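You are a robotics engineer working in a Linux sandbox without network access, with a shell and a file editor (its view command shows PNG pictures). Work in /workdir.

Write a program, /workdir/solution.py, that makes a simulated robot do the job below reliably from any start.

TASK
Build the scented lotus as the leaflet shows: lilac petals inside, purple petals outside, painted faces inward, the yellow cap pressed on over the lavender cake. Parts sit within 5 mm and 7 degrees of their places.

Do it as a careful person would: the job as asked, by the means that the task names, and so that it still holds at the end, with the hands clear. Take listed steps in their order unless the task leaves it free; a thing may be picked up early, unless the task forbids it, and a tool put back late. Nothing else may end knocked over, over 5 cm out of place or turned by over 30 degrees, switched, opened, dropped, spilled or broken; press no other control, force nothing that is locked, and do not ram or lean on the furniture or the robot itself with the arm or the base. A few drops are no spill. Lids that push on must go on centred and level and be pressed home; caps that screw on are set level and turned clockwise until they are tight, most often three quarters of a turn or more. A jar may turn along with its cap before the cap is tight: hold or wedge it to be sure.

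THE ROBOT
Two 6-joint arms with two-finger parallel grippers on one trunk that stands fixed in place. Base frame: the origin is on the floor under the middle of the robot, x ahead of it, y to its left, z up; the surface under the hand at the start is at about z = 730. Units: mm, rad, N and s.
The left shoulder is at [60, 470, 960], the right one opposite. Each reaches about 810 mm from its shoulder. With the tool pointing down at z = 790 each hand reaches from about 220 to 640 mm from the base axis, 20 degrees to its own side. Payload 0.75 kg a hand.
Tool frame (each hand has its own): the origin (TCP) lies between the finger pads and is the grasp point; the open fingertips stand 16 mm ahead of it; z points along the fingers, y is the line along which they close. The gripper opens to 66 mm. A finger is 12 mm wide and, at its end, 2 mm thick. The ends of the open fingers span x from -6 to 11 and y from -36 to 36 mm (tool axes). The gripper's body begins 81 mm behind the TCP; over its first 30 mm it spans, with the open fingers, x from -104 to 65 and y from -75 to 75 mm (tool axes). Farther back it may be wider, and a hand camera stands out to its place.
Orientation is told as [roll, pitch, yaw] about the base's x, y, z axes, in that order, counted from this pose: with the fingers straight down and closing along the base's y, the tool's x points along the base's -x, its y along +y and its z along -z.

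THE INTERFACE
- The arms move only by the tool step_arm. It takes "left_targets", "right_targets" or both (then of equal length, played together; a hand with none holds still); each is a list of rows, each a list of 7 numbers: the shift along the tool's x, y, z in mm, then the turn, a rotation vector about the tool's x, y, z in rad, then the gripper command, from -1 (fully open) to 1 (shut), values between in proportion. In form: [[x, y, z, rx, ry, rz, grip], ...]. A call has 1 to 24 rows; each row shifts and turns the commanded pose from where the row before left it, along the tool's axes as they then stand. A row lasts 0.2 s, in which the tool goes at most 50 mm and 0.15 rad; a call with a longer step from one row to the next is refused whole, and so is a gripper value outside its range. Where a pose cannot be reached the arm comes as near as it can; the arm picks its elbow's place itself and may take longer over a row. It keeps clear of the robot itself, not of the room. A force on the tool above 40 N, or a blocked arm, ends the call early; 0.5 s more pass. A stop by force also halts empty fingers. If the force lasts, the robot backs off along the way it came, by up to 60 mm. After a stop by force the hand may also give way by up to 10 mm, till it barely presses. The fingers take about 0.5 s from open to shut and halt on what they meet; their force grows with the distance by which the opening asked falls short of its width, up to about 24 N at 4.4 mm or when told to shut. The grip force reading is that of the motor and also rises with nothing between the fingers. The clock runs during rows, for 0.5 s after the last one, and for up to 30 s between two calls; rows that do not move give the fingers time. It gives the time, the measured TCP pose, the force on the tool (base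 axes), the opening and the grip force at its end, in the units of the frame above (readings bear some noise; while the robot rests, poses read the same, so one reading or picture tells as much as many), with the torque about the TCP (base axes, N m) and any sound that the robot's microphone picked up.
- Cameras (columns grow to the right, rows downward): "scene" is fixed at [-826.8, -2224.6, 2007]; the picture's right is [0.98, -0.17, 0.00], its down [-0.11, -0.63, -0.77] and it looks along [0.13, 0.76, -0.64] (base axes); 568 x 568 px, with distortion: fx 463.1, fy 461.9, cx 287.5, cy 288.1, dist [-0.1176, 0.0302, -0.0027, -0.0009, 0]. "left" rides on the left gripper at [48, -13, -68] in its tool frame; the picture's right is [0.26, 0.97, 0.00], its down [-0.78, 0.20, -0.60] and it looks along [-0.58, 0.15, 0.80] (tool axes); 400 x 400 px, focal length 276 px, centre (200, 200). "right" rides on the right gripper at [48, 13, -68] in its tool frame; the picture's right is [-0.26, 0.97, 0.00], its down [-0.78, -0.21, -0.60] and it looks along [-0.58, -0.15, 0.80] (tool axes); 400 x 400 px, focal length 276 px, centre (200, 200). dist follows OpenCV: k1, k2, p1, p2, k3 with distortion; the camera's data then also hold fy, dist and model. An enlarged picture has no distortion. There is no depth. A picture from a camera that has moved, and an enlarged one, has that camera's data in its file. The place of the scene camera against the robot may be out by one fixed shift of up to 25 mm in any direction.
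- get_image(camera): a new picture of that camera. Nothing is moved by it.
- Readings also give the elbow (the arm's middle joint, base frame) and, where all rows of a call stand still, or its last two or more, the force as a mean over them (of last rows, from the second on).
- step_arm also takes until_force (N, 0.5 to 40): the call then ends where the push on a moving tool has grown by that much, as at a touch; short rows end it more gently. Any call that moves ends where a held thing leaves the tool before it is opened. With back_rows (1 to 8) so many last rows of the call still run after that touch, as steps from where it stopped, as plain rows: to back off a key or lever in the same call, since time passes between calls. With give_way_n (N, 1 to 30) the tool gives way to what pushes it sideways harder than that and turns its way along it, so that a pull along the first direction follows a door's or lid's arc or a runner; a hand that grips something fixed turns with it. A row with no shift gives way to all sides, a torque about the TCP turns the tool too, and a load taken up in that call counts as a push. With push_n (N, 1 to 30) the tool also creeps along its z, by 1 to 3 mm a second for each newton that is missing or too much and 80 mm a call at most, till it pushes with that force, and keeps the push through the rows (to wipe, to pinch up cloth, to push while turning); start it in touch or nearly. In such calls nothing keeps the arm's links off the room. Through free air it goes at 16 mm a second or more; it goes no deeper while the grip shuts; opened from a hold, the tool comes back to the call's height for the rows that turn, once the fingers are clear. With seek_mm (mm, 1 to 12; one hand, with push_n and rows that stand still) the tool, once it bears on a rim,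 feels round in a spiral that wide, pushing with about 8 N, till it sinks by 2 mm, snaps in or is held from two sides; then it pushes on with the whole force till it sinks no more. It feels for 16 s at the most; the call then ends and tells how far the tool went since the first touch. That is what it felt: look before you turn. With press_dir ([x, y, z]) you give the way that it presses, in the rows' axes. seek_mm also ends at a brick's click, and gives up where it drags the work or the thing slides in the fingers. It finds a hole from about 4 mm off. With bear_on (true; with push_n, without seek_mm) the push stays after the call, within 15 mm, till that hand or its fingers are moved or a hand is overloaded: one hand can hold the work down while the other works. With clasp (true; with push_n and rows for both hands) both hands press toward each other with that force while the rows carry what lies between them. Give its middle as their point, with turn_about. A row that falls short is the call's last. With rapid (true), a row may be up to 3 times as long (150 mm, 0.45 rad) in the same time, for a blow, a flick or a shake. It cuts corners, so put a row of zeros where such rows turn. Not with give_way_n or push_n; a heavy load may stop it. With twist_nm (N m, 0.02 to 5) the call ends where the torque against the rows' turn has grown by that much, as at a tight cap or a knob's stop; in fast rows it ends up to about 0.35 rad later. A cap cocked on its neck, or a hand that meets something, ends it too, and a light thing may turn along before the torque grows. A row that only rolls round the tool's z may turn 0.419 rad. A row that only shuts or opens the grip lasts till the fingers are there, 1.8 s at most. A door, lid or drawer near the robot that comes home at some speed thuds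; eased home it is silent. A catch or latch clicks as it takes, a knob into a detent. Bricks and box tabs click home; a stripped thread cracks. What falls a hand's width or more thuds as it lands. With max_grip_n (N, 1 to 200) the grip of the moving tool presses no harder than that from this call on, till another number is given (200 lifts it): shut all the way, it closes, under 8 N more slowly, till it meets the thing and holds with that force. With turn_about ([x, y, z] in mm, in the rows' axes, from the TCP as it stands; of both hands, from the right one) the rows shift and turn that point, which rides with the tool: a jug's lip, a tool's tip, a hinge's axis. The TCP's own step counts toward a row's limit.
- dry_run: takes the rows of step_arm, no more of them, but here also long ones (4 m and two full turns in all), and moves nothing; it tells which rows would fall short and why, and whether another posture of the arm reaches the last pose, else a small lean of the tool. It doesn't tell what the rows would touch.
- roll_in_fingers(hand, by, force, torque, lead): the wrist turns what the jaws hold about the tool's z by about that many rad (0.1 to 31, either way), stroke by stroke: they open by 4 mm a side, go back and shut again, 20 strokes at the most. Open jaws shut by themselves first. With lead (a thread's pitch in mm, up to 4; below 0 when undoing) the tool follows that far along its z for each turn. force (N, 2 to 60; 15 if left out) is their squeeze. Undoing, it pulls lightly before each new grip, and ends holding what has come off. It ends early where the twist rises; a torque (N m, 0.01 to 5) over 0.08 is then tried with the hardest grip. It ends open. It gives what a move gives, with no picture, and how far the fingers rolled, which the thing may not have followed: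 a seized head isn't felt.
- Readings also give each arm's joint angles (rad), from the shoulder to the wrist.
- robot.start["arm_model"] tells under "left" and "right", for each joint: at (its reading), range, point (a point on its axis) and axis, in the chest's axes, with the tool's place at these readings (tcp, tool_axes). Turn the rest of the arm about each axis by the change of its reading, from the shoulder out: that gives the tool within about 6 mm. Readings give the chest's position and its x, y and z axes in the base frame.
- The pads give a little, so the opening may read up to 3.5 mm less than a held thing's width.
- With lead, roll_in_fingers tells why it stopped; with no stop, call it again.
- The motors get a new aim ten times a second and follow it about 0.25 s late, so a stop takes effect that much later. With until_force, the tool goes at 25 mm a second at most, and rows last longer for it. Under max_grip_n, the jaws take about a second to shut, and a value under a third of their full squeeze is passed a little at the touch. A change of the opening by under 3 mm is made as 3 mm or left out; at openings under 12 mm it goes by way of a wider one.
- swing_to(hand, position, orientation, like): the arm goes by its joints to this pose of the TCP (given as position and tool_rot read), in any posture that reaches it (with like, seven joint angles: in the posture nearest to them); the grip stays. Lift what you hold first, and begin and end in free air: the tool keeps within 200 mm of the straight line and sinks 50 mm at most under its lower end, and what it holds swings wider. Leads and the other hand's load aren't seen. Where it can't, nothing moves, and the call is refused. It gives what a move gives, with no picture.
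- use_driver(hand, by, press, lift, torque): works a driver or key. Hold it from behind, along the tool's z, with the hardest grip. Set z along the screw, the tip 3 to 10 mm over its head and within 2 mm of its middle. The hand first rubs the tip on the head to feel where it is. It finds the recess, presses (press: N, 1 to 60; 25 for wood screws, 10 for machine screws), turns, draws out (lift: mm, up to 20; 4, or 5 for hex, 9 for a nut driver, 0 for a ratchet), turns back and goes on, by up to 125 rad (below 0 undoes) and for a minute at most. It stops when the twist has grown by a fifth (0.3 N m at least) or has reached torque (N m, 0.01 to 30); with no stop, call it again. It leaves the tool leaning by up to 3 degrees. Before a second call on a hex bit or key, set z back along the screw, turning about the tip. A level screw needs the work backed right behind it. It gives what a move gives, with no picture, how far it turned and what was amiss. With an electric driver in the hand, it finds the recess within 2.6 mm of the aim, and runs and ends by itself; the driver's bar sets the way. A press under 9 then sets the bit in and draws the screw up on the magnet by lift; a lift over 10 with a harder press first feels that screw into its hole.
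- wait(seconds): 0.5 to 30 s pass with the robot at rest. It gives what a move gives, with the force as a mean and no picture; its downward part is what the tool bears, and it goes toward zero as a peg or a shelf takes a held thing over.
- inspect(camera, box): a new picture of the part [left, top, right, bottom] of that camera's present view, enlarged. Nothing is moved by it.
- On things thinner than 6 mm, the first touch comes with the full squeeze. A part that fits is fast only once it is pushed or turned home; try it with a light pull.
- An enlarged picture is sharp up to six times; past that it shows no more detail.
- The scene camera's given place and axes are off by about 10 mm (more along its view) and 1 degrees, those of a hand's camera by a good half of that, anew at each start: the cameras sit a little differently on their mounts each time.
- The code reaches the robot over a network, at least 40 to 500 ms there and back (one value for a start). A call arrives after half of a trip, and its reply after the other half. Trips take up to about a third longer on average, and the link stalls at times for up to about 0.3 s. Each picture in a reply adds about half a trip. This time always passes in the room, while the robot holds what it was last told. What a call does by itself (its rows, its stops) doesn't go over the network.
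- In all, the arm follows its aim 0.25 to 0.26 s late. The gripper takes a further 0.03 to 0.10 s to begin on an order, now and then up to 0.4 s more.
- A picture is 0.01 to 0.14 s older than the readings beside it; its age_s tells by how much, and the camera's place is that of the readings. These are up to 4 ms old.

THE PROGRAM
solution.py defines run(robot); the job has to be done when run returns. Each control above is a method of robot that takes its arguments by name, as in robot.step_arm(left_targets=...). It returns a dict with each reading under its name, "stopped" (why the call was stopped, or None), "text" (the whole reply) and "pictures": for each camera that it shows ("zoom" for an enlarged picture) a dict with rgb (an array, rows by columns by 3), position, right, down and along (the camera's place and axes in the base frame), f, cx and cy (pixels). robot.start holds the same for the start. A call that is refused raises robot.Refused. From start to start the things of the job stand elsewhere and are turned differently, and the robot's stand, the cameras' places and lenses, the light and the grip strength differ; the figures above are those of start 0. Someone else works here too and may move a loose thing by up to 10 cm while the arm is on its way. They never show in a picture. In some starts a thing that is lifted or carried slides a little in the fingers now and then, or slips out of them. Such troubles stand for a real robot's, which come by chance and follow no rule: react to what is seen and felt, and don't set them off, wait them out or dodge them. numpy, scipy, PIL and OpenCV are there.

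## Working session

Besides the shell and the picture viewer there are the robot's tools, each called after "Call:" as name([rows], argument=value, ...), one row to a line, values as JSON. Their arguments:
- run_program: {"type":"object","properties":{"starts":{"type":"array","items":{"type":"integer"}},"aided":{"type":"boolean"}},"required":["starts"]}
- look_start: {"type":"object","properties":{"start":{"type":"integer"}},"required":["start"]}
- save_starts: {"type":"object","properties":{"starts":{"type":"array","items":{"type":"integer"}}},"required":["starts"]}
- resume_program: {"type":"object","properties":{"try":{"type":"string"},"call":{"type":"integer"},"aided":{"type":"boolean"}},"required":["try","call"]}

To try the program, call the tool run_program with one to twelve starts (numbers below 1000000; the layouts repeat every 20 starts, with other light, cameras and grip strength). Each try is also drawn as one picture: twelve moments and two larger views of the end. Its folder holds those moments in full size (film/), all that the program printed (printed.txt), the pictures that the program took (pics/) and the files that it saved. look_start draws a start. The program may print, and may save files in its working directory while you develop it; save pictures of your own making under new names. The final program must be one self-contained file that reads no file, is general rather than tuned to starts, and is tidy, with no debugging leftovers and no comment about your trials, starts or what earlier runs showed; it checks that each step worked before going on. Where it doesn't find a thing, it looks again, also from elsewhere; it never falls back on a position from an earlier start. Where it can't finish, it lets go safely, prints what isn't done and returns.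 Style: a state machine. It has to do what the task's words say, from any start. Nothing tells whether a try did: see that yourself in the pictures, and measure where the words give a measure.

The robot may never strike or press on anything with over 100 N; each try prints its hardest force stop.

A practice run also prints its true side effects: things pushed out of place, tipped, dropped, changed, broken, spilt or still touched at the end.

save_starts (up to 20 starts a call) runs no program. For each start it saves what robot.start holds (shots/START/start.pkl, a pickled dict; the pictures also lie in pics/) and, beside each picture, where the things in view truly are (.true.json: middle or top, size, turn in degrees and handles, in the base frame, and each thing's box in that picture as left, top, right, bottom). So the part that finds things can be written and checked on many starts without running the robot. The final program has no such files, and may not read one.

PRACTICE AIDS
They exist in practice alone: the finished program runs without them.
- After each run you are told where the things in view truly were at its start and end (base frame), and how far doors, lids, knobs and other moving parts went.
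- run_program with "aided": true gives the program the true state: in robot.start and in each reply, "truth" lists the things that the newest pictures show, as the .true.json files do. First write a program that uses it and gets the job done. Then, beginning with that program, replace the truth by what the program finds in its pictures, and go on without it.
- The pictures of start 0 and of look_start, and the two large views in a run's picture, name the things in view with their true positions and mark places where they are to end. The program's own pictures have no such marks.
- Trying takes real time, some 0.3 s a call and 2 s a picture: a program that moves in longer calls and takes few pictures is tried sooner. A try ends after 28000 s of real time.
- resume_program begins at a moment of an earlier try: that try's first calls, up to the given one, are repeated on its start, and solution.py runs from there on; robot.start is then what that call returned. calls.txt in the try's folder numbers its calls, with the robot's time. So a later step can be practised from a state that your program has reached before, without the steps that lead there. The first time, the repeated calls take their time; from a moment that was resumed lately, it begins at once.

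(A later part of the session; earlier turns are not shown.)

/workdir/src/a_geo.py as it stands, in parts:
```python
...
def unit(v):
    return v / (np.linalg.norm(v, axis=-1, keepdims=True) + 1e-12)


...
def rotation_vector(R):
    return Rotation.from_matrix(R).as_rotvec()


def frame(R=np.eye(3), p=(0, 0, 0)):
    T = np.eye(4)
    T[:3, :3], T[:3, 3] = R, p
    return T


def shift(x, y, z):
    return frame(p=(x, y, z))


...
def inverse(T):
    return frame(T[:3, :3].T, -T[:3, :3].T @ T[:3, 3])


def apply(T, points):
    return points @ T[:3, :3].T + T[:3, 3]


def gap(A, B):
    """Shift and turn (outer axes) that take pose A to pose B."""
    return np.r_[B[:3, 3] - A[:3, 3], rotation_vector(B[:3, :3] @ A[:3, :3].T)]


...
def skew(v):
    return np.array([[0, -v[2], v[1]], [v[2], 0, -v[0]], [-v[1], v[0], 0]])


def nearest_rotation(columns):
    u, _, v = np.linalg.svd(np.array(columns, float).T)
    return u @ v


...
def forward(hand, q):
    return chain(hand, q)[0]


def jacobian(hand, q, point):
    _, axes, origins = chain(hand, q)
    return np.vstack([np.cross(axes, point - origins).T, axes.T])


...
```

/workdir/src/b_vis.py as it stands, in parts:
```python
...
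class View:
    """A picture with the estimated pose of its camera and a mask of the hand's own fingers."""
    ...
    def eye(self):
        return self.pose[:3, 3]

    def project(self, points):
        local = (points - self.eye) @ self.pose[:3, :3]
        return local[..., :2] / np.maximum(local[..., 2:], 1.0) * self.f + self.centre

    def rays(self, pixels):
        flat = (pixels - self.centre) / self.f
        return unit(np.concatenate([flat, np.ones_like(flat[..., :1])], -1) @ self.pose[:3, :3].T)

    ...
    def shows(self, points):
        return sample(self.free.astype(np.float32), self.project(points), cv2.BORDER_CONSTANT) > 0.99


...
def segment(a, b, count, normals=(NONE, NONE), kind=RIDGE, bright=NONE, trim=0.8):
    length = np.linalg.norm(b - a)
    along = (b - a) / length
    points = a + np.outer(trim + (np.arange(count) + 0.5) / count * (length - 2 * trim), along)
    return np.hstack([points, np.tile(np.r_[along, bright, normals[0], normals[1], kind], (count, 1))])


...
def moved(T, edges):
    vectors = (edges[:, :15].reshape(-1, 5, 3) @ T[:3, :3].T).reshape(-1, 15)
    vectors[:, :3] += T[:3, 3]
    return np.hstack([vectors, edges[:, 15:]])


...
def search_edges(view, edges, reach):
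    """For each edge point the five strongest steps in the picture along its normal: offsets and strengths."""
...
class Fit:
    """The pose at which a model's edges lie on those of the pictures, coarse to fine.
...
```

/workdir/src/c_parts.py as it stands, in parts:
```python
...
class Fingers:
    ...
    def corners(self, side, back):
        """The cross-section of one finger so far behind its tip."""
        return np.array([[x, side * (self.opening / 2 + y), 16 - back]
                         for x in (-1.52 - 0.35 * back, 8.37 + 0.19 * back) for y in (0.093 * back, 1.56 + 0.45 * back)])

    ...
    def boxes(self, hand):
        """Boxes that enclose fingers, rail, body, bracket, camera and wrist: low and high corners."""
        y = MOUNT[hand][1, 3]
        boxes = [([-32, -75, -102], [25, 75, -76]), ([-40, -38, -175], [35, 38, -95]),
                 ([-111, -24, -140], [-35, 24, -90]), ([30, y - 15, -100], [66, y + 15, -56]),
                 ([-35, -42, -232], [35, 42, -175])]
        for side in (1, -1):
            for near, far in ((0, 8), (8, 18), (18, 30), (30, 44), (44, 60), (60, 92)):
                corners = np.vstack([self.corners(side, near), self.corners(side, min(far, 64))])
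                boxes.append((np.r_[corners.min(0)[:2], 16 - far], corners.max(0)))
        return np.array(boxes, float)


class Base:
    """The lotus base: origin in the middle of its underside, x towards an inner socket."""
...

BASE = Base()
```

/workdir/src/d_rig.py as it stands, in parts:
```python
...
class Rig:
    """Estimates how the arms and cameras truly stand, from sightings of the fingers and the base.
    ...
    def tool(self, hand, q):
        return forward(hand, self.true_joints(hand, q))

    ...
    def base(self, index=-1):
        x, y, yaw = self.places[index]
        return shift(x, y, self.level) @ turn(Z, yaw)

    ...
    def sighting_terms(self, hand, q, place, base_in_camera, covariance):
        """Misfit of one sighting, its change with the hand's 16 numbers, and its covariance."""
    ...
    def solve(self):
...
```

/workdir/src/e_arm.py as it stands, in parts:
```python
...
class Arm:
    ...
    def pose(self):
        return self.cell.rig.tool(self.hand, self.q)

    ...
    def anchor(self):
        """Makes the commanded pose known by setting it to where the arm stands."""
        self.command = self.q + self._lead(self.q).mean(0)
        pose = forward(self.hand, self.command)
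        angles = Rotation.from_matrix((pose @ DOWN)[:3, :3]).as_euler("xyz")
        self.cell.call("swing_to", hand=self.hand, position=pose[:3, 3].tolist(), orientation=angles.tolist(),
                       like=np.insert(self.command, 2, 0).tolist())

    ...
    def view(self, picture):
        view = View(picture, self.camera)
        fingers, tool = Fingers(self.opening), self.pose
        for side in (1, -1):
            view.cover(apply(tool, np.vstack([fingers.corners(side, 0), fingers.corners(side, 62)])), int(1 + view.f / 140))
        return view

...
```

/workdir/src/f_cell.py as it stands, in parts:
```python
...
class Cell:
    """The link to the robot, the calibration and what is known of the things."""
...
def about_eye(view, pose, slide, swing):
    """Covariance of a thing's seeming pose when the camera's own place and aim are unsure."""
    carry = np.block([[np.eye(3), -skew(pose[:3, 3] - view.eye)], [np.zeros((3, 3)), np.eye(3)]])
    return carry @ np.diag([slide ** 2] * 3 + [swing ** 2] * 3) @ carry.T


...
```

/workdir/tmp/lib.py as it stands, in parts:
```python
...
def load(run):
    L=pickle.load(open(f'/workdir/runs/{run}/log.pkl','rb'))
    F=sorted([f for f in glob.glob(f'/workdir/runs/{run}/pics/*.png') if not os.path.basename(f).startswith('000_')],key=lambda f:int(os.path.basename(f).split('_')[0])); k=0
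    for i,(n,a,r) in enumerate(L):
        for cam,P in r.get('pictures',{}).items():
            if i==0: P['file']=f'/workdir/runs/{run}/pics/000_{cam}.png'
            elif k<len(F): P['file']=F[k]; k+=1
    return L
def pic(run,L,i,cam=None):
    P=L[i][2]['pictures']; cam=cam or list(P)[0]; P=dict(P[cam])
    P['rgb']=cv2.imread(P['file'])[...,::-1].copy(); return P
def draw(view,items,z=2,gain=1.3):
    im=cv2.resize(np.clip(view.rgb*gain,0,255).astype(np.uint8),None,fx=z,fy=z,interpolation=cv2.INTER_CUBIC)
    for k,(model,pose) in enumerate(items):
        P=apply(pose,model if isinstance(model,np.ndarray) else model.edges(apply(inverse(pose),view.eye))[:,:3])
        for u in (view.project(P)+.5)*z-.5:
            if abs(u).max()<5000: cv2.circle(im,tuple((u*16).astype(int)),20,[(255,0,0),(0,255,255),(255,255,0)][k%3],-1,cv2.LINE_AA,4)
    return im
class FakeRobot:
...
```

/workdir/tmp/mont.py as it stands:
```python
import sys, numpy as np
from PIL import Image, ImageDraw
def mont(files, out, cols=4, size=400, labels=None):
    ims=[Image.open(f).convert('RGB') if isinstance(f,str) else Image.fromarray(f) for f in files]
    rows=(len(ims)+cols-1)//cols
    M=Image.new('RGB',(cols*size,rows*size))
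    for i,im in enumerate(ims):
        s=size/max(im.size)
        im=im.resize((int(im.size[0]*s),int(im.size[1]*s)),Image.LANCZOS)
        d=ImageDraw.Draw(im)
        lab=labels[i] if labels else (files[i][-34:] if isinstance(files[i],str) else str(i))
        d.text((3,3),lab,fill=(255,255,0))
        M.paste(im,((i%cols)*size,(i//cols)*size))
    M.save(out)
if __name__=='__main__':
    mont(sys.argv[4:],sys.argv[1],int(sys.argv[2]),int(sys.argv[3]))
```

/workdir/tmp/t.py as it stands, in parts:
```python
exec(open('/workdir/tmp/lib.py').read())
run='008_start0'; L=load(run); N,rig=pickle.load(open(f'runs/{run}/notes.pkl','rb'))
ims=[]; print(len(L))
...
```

View /workdir/tmp/m.png

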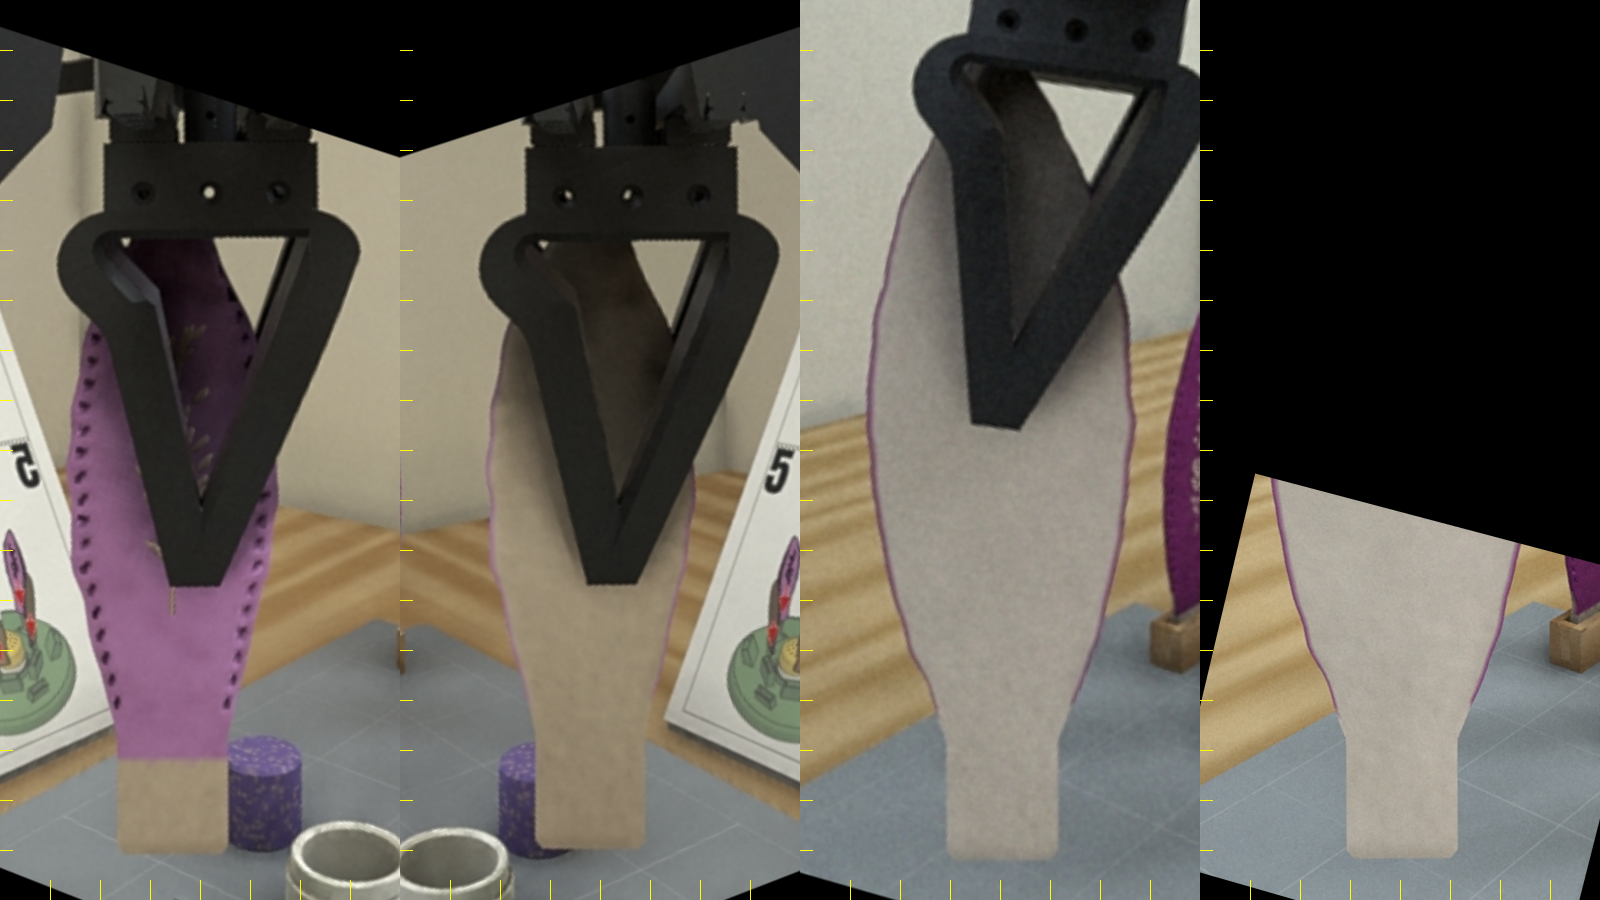

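```bash
cd /workdir; python3 - <<'E'
s=open('src/c_parts.py').read()
s=s.replace('''BASE = Base()
''','''class Petal:
    """A flat petal: origin at the end of its foot, z along it, the painted face towards -x."""

    FOOT, HALF_THICK = 24.0, 2.0

    def __init__(self, name, length, half_widths):
        self.name, self.length = name, length
        self.heights = np.r_[0, 1.2, np.linspace(self.FOOT, length, len(half_widths))]
        self.widths = np.r_[9.8, 11, half_widths]
        side = np.c_[0 * self.widths, self.widths, self.heights]
        ring = np.vstack([side, side[::-1] * [1, -1, 1], side[:1]])
        rows = []
        for a, b in zip(ring, ring[1:]):
            out, size = unit(np.cross(b - a, X)), np.linalg.norm(b - a)
            if size > 3:
                count = int(size / (1.2 if max(a[2], b[2]) <= self.FOOT else 3))
                rows += [segment(a + face, b + face, count, (unit(face), out), trim=0.3) for face in (2 * X, -2 * X)]
        rows += [segment(p - 2 * X, p + 2 * X, 6, (Y * np.sign(p[1]), -Z), trim=0.5) for p in ring[[1, -3]]]
        self.all_edges = np.vstack(rows)
        self.points = np.array([[0, k * self.half_width(z), z] for z in np.linspace(0, length, 16) for k in (-1, -0.5, 0, 0.5, 1)])

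    def half_width(self, z):
        return np.interp(z, self.heights, self.widths, -9, -9)

    def hides(self, points, eye, margin=0.0):
        way = eye - points
        across = np.where(np.abs(way[:, :1]) < 1e-6, 1e-6, way[:, :1])
        limits = np.clip((np.array([-1, 1]) * (self.HALF_THICK + margin) - points[:, :1]) / across, 0, 1)
        probes = points + np.linspace(limits[:, :1], limits[:, 1:], 9) * way
        return (np.abs(probes[..., 1]) < self.half_width(probes[..., 2]) + margin).any(0) & (np.ptp(limits, axis=1) > 0)

    def edges(self, eye):
        sight = unit(eye - self.all_edges[:, :3])
        edges = self.all_edges[np.maximum((self.all_edges[:, 9:12] * sight).sum(1), (self.all_edges[:, 12:15] * sight).sum(1)) > 0.01]
        return edges[~self.hides(edges[:, :3], eye, -0.25)]


BASE = Base()
LILAC = Petal("lilac petal", 134.0, [11, 13.5, 16, 18.5, 20, 21, 21, 20.3, 18.5, 16, 12.5, 8, 1.5])
PURPLE = Petal("purple petal", 164.0, [11, 16.5, 21, 23.5, 25.5, 26.3, 26.3, 25.3, 23, 19.5, 15, 9.5, 1.5])
''')
s=s.replace('''                boxes.append((np.r_[corners.min(0)[:2], 16 - far], corners.max(0)))''','''                bulge = 10 * X * (far > 50)
                boxes.append((np.r_[corners.min(0)[:2], 16 - far] - bulge / 2, corners.max(0) + bulge))''')
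open('src/c_parts.py','w').write(s)
E
cat > tmp/pet.py <<'E'
exec(open('/workdir/tmp/lib.py').read())
run='008_start0'; L=load(run); N,rig=pickle.load(open(f'runs/{run}/notes.pkl','rb'))
L5=pickle.load(open('runs/005_start0/log.pkl','rb'))
Z5=[r['pictures']['zoom'] for t,r in L5 if t=='zoom']
def camp(P): return frame(nearest_rotation([P['right'],P['down'],P['along']]),P['position'])
D={'l':[],'p':[]}
for n in N:
    if n[1]=='show': D['l' if n[0]<100 else 'p'].append([View(pic(run,L,n[0]),n[3]),n[4],'hand'])
for k,i,p,px in(('l',4,(308,255,743),(203,68)),('p',5,(301,-195,743),(258,125))):
    v=View(Z5[i],camp(Z5[i])); top=np.array(p)+[0,0,16]; d=np.linalg.norm(top-v.eye); r=v.rays(np.array(px,float))
    D[k].append([v,shift(*(v.eye+r*d-[0,0,16])),'holder'])
ims=[]
for k,M in(('l',LILAC),('p',PURPLE)):
    hw=M.widths[2:].copy()
    for it in range(6):
        M=Petal('',M.length,hw); A=[];b=[];w=[]
        for d in D[k]:
            v,T,kind=d
            def hid(P,eye):
                l=apply(inverse(T),P); return (l[:,2]>M.length*.72) if kind=='hand' else (l[:,2]<18)
            f=Fit([v],M,T,[8,8,8,.05,.05,.05],[5,4,3,2,1.5,1,.7] if it==0 else [1,.7,.5],hid,4); d[1]=T=f.pose
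            e=M.edges(apply(inverse(T),v.eye)); e=e[(e[:,2]>24)]; E=moved(T,e); ok=v.shows(E[:,:3])&~hid(E[:,:3],0)
            s=unit(v.eye-E[:,:3]); ok&=((E[:,9:12]*s).sum(1)*(E[:,12:15]*s).sum(1))<0; e,E=e[ok],E[ok]
            sc=v.f/np.linalg.norm(T[:3,3]-v.eye); sg=sc*(1.2 if it<3 else .6)
            nr,off,st=search_edges(v,E,int(3*sg)); vo=st**2/(st**2+25)*np.exp(-.5*(off/sg)**2); y=(vo*off).sum(1)/(vo.sum(1)+1e-9)
            g=((v.project(E[:,:3]+np.sign(e[:,1:2])*T[:3,1])-v.project(E[:,:3]))*nr).sum(1)
            B=np.array([np.interp(e[:,2],M.heights[2:],np.eye(len(hw))[j]) for j in range(len(hw))]).T
            W=np.sqrt(np.minimum(vo.sum(1),1))/sc; A.append(B*(g*W)[:,None]); b.append(y*W)
            if it==5: print(k,kind,round(f.match,2),np.std(y/sc).round(2)); ims.append(draw(v,[(M,T)]))
        A=np.vstack(A+[np.diag([30]+[.3]*(len(hw)-1))]); b=np.concatenate(b+[np.zeros(len(hw))]); hw=hw+np.linalg.lstsq(A,b,rcond=None)[0]
    print(k,hw.round(1).tolist())
mont([ims[i] for i in(0,1,2,8,9,10,11,13)],'tmp/m.png',4,450)
E
python3 tmp/pet.py
```

```text
l hand 0.71 0.43
l hand 0.74 0.2
l hand 0.7 0.43
l hand 0.77 0.18
l hand 0.68 0.38
l hand 0.74 0.11
l hand 0.72 0.37
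l hand 0.77 0.21
l holder 0.75 0.31
l [11.0, 13.0, 15.4, 17.5, 19.8, 20.1, 20.8, 19.8, 18.2, 15.5, 10.7, 6.8, 0.4]
p hand 0.78 0.26
p hand 0.8 0.18
p hand 0.77 0.39
p hand 0.78 0.4
p holder 0.62 0.57
p [11.0, 15.6, 20.0, 23.0, 24.8, 26.1, 26.0, 24.9, 22.2, 17.4, 13.3, 9.6, 1.5]
```

View /workdir/tmp/m.png

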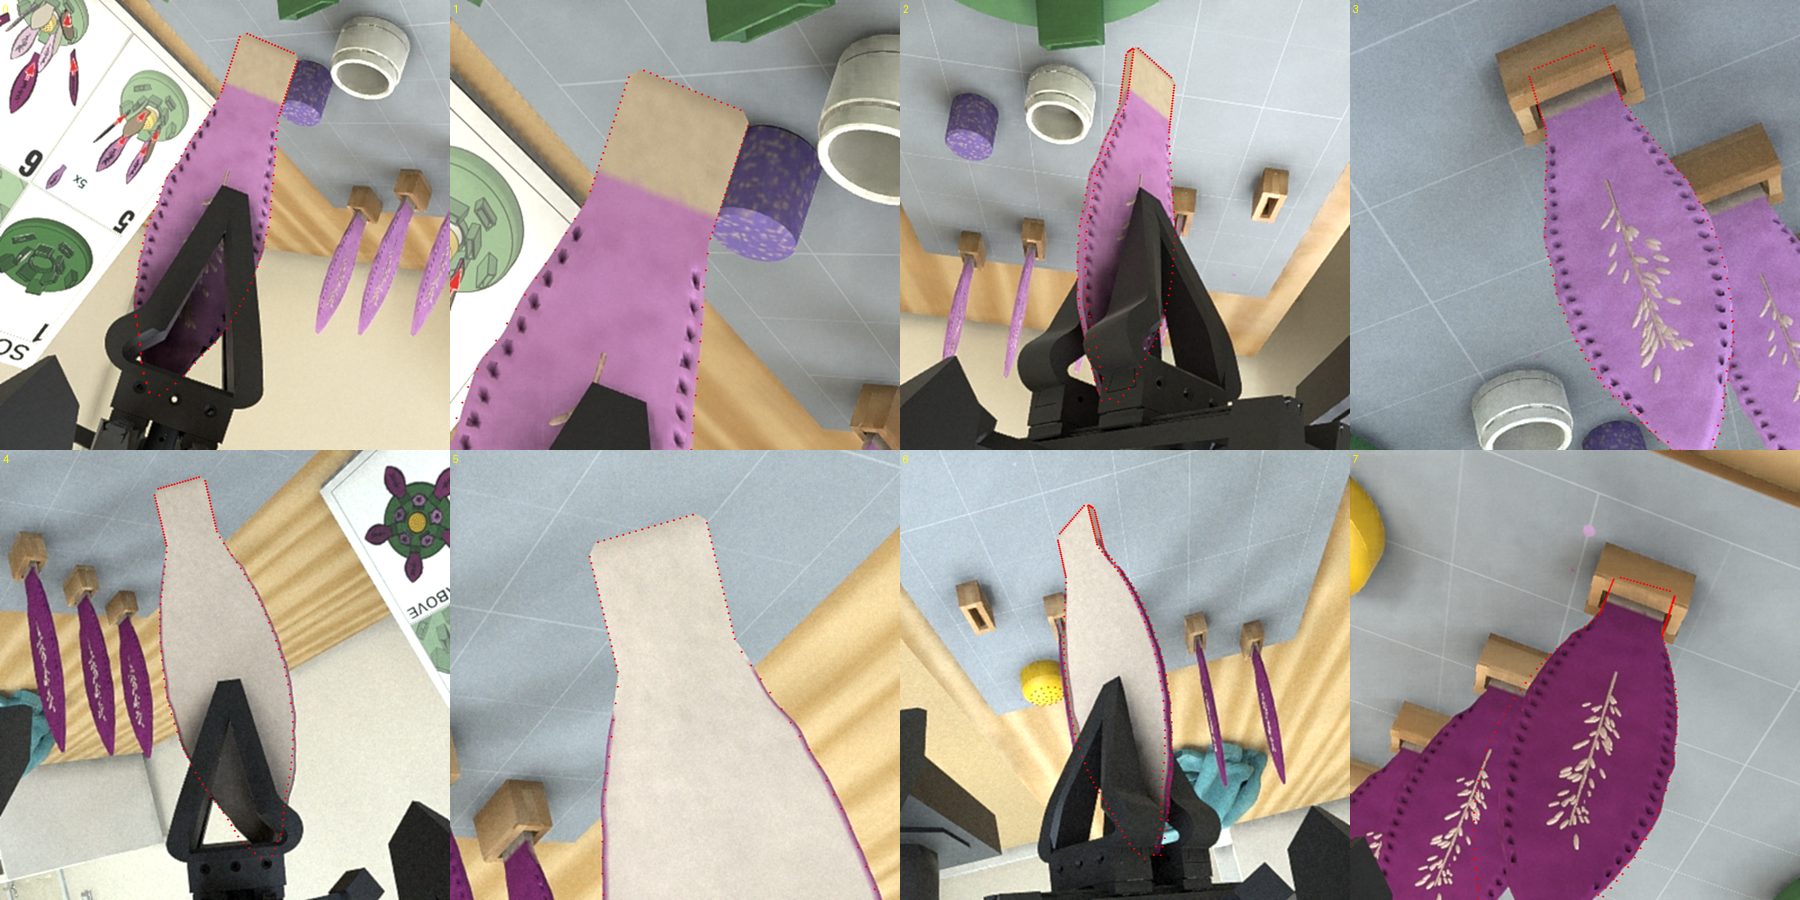

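```bash
cd /workdir; sed -i 's/^LILAC = .*/LILAC = Petal("lilac petal", 134.0, [11, 13, 15.4, 17.5, 19.6, 20.4, 20.7, 19.9, 18.2, 15.5, 11.3, 6.8, 0.8])/; s/^PURPLE = .*/PURPLE = Petal("purple petal", 164.0, [11, 15.6, 20, 23, 24.8, 26.1, 26.1, 24.9, 22.4, 18.8, 14, 8.5, 0.8])/' src/c_parts.py
cat >> tmp/lib.py <<'E'
def reading_at(L,i):
    while 'left_position' not in L[i][2]: i-=1
    return L[i][2]
def cell_at(L,rig,i):
    c=Cell(FakeRobot(reading_at(L,i))); c.rig.__dict__.update(rig); return c
def idx(L,num):
    return [i for i,(n,a,r) in enumerate(L) if i and any(int(os.path.basename(P['file']).split('_')[0])==num for P in r.get('pictures',{}).values())][0]
def view_at(run,L,rig,i):
    c=cell_at(L,rig,i); a=c.arms[L[i][1]['camera']]; return a,a.view(pic(run,L,i))
def p6(T): return np.r_[T[:3,3],rotation_vector(T[:3,:3])*57.3]
E
cat > tmp/t.py <<'E'
exec(open('/workdir/tmp/lib.py').read())
run='008_start0'; L=load(run); N,rig=pickle.load(open(f'runs/{run}/notes.pkl','rb'))
own=[n for n in N if n[1]=='own']; ims=[]
for M,H,full,zb,zf,obs,k in((LILAC,own[0][4],94,95,104,105,4),(PURPLE,own[1][4],157,158,162,163,7)):
    a,v0=view_at(run,L,rig,idx(L,full)); tool0=a.pose
    piv=np.array([3.5,0,14])
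    def spread(T,tool):
        R=tool[:3,:3]; K=np.block([[R,-skew(T[:3,3]-apply(tool,piv))@R],[np.zeros((3,3)),R]])
        return K@np.diag([4,.3,3,.05,.05,.02])**2@K.T
    T=tool0@H; f=Fit([v0],M,T,spread(T,tool0),[4,3,2,1.5,1,.7,.5],None,4); H1=inverse(tool0)@f.pose; print('full',f.match,gap(H,H1)*[1,1,1,57,57,57]); ims.append(draw(v0,[(M,f.pose)]))
    a,v=view_at(run,L,rig,idx(L,zf)); tool=a.pose; v0.pose=v.pose
    f=Fit([v0,v],M,tool@H1,spread(T,tool),[1,.7,.5,.3,.3],None,4); H2=inverse(tool)@f.pose; print('zoom',f.match,gap(H,H2)*[1,1,1,57,57,57],np.sqrt(np.diag(np.linalg.inv(f.info+np.linalg.inv(spread(T,tool)))))*[1,1,1,57,57,57])
    hid=lambda P,eye: M.hides(apply(inverse(f.pose),P),apply(inverse(f.pose),eye),1.0)
    g=a.cell.rig.base(); fb=Fit([v],BASE,g,about_eye(v,g,1,.003),[1.5,1,.7,.5,.3],hid); ims.append(draw(v,[(M,f.pose),(BASE,fb.pose)]))
    S=fb.pose@BASE.sockets[k]; print('own  ',p6(inverse(S)@f.pose),fb.match)
    o,w=view_at(run,L,rig,idx(L,obs)); ob=Fit([w],BASE,g,about_eye(w,g,4,.01),[4,3,2,1.5,1,.7,.5,.3],hid); w.pose=fb.pose@inverse(ob.pose)@w.pose
    ims.append(draw(w,[(M,f.pose),(BASE,fb.pose)]))
    f2=Fit([v0,v,w],M,f.pose,spread(T,tool),[2,1.5,1,.7,.5,.3,.3],lambda P,e:BASE.hides(apply(inverse(fb.pose),P),apply(inverse(fb.pose),e)),4); print('both ',p6(inverse(S)@f2.pose),ob.match,f2.match)
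    ims.append(draw(w,[(M,f2.pose)]))
mont(ims,'tmp/m.png',4,450)
E
python3 tmp/t.py
```

```text
full 0.7497359786787333 [ 3.83  1.5  -3.2  -1.31 -1.01  0.05]
zoom 0.7131930688651977 [ 4.21  1.51 -4.74 -1.2  -0.52  0.01] [0.14 0.49 1.2  0.27 0.12 0.34]
own   [-1.93 -5.88  9.61  0.35  1.24  0.11] 0.7847340399107354
both  [-2.05 -5.54  7.97 -0.16  1.03 -0.44] 0.7350441840226406 0.6813687673682923
full 0.7464213791798615 [-1.07 -0.84  3.39  0.14 -1.4   0.94]
zoom 0.7044966067075743 [-1.06 -0.65  4.37 -0.02 -0.71  0.55] [0.35 0.37 0.62 0.15 0.23 0.29]
own   [ 0.62  0.34 -1.99  0.65 -0.06 -0.41] 0.7432305202321895
both  [ 0.53  0.35 -1.33  0.75 -0.02 -0.62] 0.7511947602694525 0.7108915480258264
```

View /workdir/tmp/m.png

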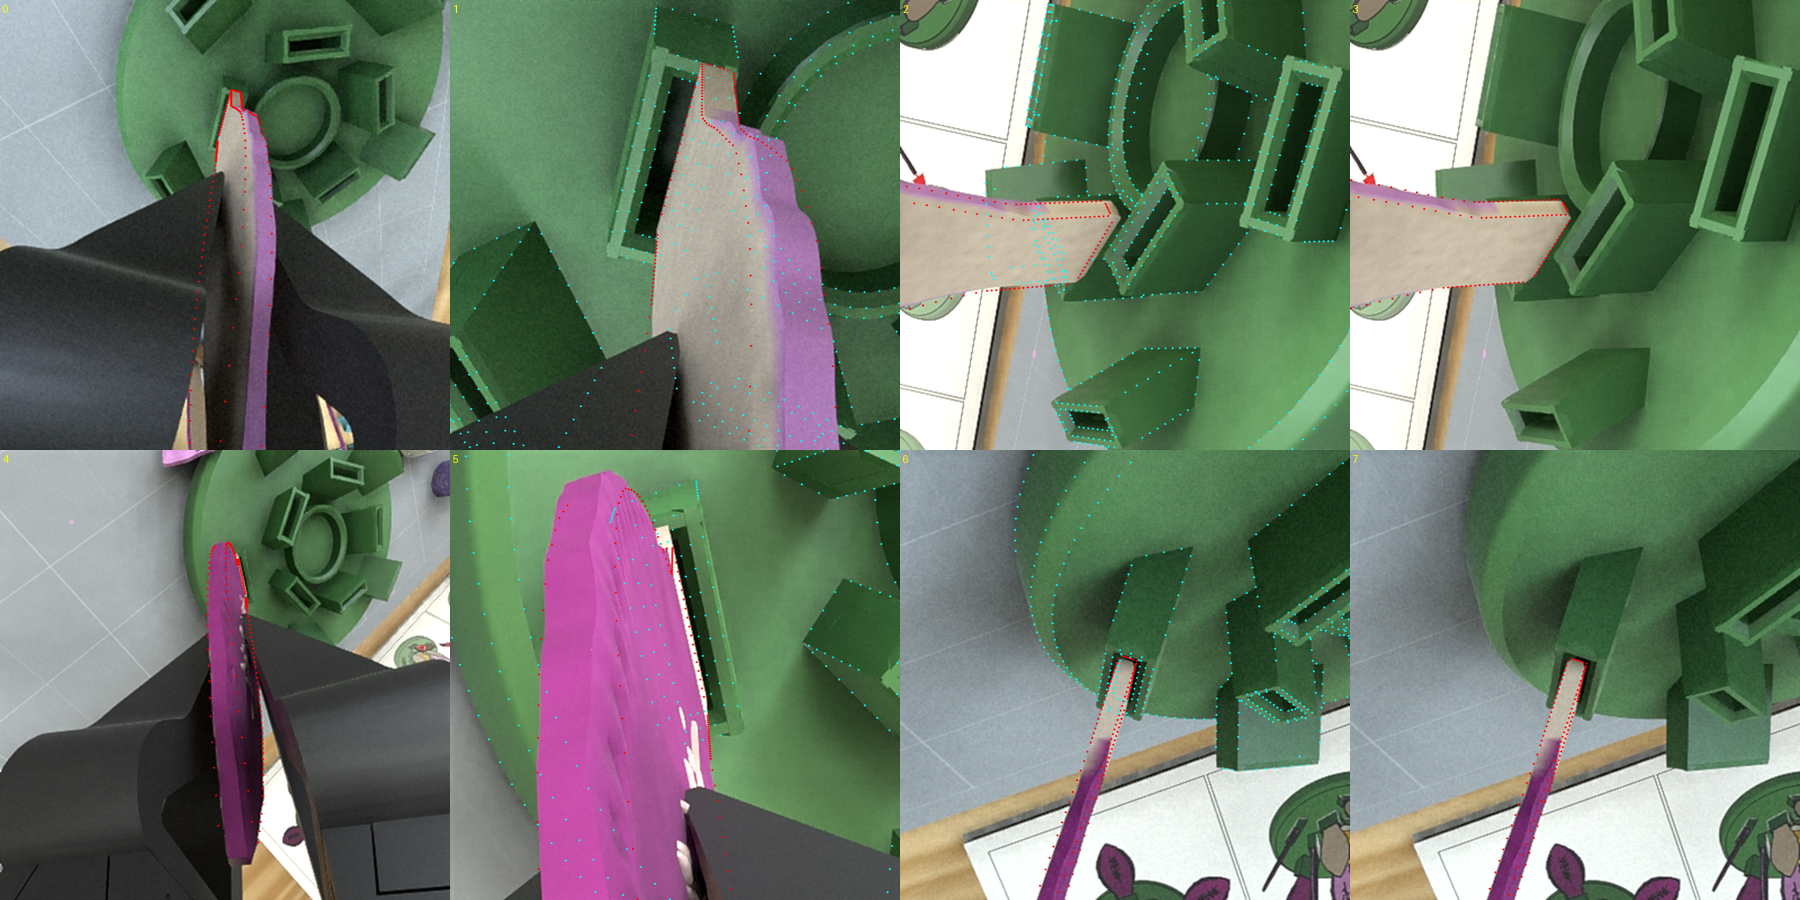

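```bash
cd /workdir; cat > tmp/t.py <<'E'
exec(open('/workdir/tmp/lib.py').read())
run='008_start0'; L=load(run); N,rig=pickle.load(open(f'runs/{run}/notes.pkl','rb'))
keys=set()
for i,(n,a,r) in enumerate(L):
    for k in r:
        if k not in keys and not k.startswith(('left_','right_')): keys.add(k); print(i,k,str(r[k])[:100])
P=[n for n in N if n[1]=='push']
print(L[P[-2][0]][2]['text'][:900])
for n in P:
    h=n[2]; r=L[n[0]][2]; J=jacobian(h,n[3],forward(h,n[3])[:3,3]); tau=J[:3].T@np.array(r[h+'_wrist_force'])/1000+J[3:].T@np.array(r[h+'_torque'])
    print(h,(n[4]-n[3])*1e3,tau)
R=Rig(739); R.__dict__.update(rig)
for s in R.sightings:
    m,_,C=R.sighting_terms(*s); print(s[0],s[1],m*[1,1,1,57,57,57],round(m@np.linalg.solve(C,m),1))
print(R.places,R.level)
E
python3 tmp/t.py
```

```text
0 stopped None
0 text time: 0.0
left_position: [339.7, 244.9, 1087.8]
left_tool_rot: [0.007, 0.007, 0.002]
left_wrist_forc
0 time 0.0
0 chest position [0.1, 0.1, 960.0]
0 chest axes [[1.0, 0.0004, 0.0], [-0.0004, 1.0, 0.0], [0.0, 0.0, 1.0]]
0 truth [{'name': 'scent cup', 'centre': [455.0, 189.0, 752.0], 'size': [42.0, 42.0, 26.0], 'yaw': 164.0, 't
0 pictures {'scene': {'position': array([ -826.8, -2224.6,  2007. ]), 'right': array([ 0.98, -0.17,  0.  ]), 'd
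0 arm_model {'left': {'at': [0.67823, 0.01082, 0.0, 1.46643, -0.0007, 1.67534, 0.67789], 'range': [[-3.05433, 3.
3 left joints allow a turn about the tool's z of [2.793, -3.142]
4 taken 
5 1.80 times; it has an f, cx and cy of its own 
9 2.06 times; it has an f, cx and cy of its own 
13 1.99 times; it has an f, cx and cy of its own 
16 right joints allow a turn about the tool's z of [2.443, -3.491]
18 1.83 times; it has an f, cx and cy of its own 
21 2.16 times; it has an f, cx and cy of its own 
24 2.01 times; it has an f, cx and cy of its own 
38 3.31 times; it has an f, cx and cy of its own 
45 2.13 times; it has an f, cx and cy of its own 
46 4.40 times; it has an f, cx and cy of its own 
50 4.30 times; it has an f, cx and cy of its own 
64 4.76 times; it has an f, cx and cy of its own 
69 1.31 times; it has an f, cx and cy of its own 
76 1.25 times; it has an f, cx and cy of its own 
84 3.77 times; it has an f, cx and cy of its own 
115 1.76 times; it has an f, cx and cy of its own 
116 4.12 times; it has an f, cx and cy of its own 
119 1.79 times; it has an f, cx and cy of its own 
120 3.85 times; it has an f, cx and cy of its own 
126 1.84 times; it has an f, cx and cy of its own 
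130 1.70 times; it has an f, cx and cy of its own 
135 3.48 times; it has an f, cx and cy of its own 
time: 259.4
left_position: [294.8, -31.1, 883.5]
left_tool_rot: [0.542, -0.604, -0.688]
left_wrist_force: [0.1, 5.0, 1.3]
left_torque: [0.0, 0.08, 0.06]
left_grip_width: 65.9
left_grasp_force: 0.1
left_joint angles: [1.391, 0.759, 0.0, 1.197, -0.836, 1.269, 1.173]
left_elbow: [105.0, 224.1, 1136.9]
right_position: [435.1, -80.0, 856.3]
right_tool_rot: [0.566, 0.107, -0.234]
right_wrist_force: [-14.1, -20.1, 19.8]
right_torque: [-0.23, 0.32, 0.1]
right_grip_width: 3.6
right_grasp_force: 23.5
right_joint angles: [0.654, 0.557, 0.0, 1.574, 0.663, 0.723, 0.475]
right_elbow: [225.9, -342.9, 1183.1]
right joints allow a turn about the tool's z of: [2.443, -3.491]
chest position: [-0.3, -0.2, 960.0]
chest axes: [[1.0, 0.0, 0.0005], [0.0, 1.0, 0.0003], [-0.0005, -0.0003, 1.0]]
left [ 2.16 -1.42 -8.77  2.64 -7.26 -1.88] [-0.04 -0.95  1.22 -0.08  1.28 -0.01]
left [ -3.88   5.78 -14.9   -4.79  -9.33  -2.5 ] [ 0.48 -2.32  1.53  0.17  2.34  0.07]
left [ -4.44  14.18 -11.51  -1.5   -8.17  -8.73] [ 0.8  -5.22  0.26  0.2   2.48  0.03]
left [ -3.01  25.78  -8.05   1.85 -14.78  -1.67] [ 0.16 -8.49 -0.95 -0.23  2.99 -0.02]
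right [  2.95  -4.65 -14.65   9.97   0.76  -0.97] [-0.79 -0.44  2.   -0.59  1.22 -0.03]
right [  5.02  -3.62 -16.34   7.26  -0.23  -5.92] [-0.49 -0.58  1.3  -0.4   0.87 -0.02]
right [  5.04  -7.49 -11.45   9.47  -3.95  -8.68] [-0.55  0.24  2.22 -0.57  1.16 -0.01]
right [  6.01  -1.24 -13.96  10.58  -3.39  -7.29] [-0.82 -0.56  2.03 -0.58  1.28 -0.  ]
right [  7.94  11.12 -18.89   0.58  -6.56   4.27] [-1.74 -4.51  1.58 -0.62  2.23  0.01]
right [ 10.83  22.59 -16.24   0.52 -10.45   0.05] [-1.94 -7.76  1.61 -0.46  3.19  0.08]
right [ 15.67  31.17 -17.     8.18 -11.07  -7.08] [-2.05 -8.52  2.53 -0.67  3.99  0.1 ]
left [ 0.82  0.7   0.79  0.05  1.61 -0.15] [ 0.39 -0.15  1.09 -0.02 -0.04  0.08] 2.4
left [ 1.04  0.18  1.65 -0.19  0.89  1.71] [-0.76 -0.47  0.17 -0.06 -0.02 -0.13] 2.4
left [ 0.68  0.39  1.31  0.09  1.21 -1.59] [ 0.24  1.12 -0.5  -0.04  0.12  0.04] 3.8
right [0.75 0.83 0.61 0.31 1.55 0.59] [-0.26  0.05  0.07 -0.01  0.01 -0.01] 0.2
right [ 0.63  0.79  0.62  0.28  1.69 -0.97] [-0.19 -0.18  0.09 -0.1   0.01  0.12] 1.6
right [ 1.05  0.77  0.67 -0.14  1.58  0.66] [-0.42  0.44  0.01  0.01 -0.08  0.03] 1.1
left [ 0.85  0.58  1.3  -0.03  1.08 -1.29] [ 0.11 -0.33  0.13 -0.05  0.01  0.02] 0.4
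left [ 0.85  0.63  1.3  -0.03  1.04 -1.3 ] [-0.17 -0.03 -1.07  0.07  0.02 -0.05] 3.1
right [0.62 0.41 1.67 0.63 0.79 0.5 ] [-0.13 -0.06 -0.05 -0.    0.1   0.  ] 0.4
right [0.64 0.48 1.63 0.64 0.76 0.48] [ 0.93 -0.46 -0.12 -0.02 -0.07 -0.13] 2.0
[array([465.83,  27.97,  -0.01])] 740.0784243854963
```

```bash
cd /workdir; python3 - <<'E'
import cv2,numpy as np
P='runs/008_start0/pics/'; Q='runs/005_start0/pics/'
def crop(f,x0,y0,s): return cv2.resize(cv2.imread(f)[y0:y0+s,x0:x0+s],(600,600),interpolation=cv2.INTER_CUBIC)
a=[crop(P+'081_zoom.png',240,160,160),crop(P+'063_zoom.png',0,100,160),crop(P+'062_zoom.png',20,50,160)]
b=[crop(Q+'034_zoom.png',110,15,190),crop(Q+'028_zoom.png',80,60,320),crop(P+'145_zoom.png',85,170,80)]
cv2.imwrite('tmp/m.png',np.vstack([np.hstack(a),np.hstack(b)]))
E
```

```text
(no output)
```

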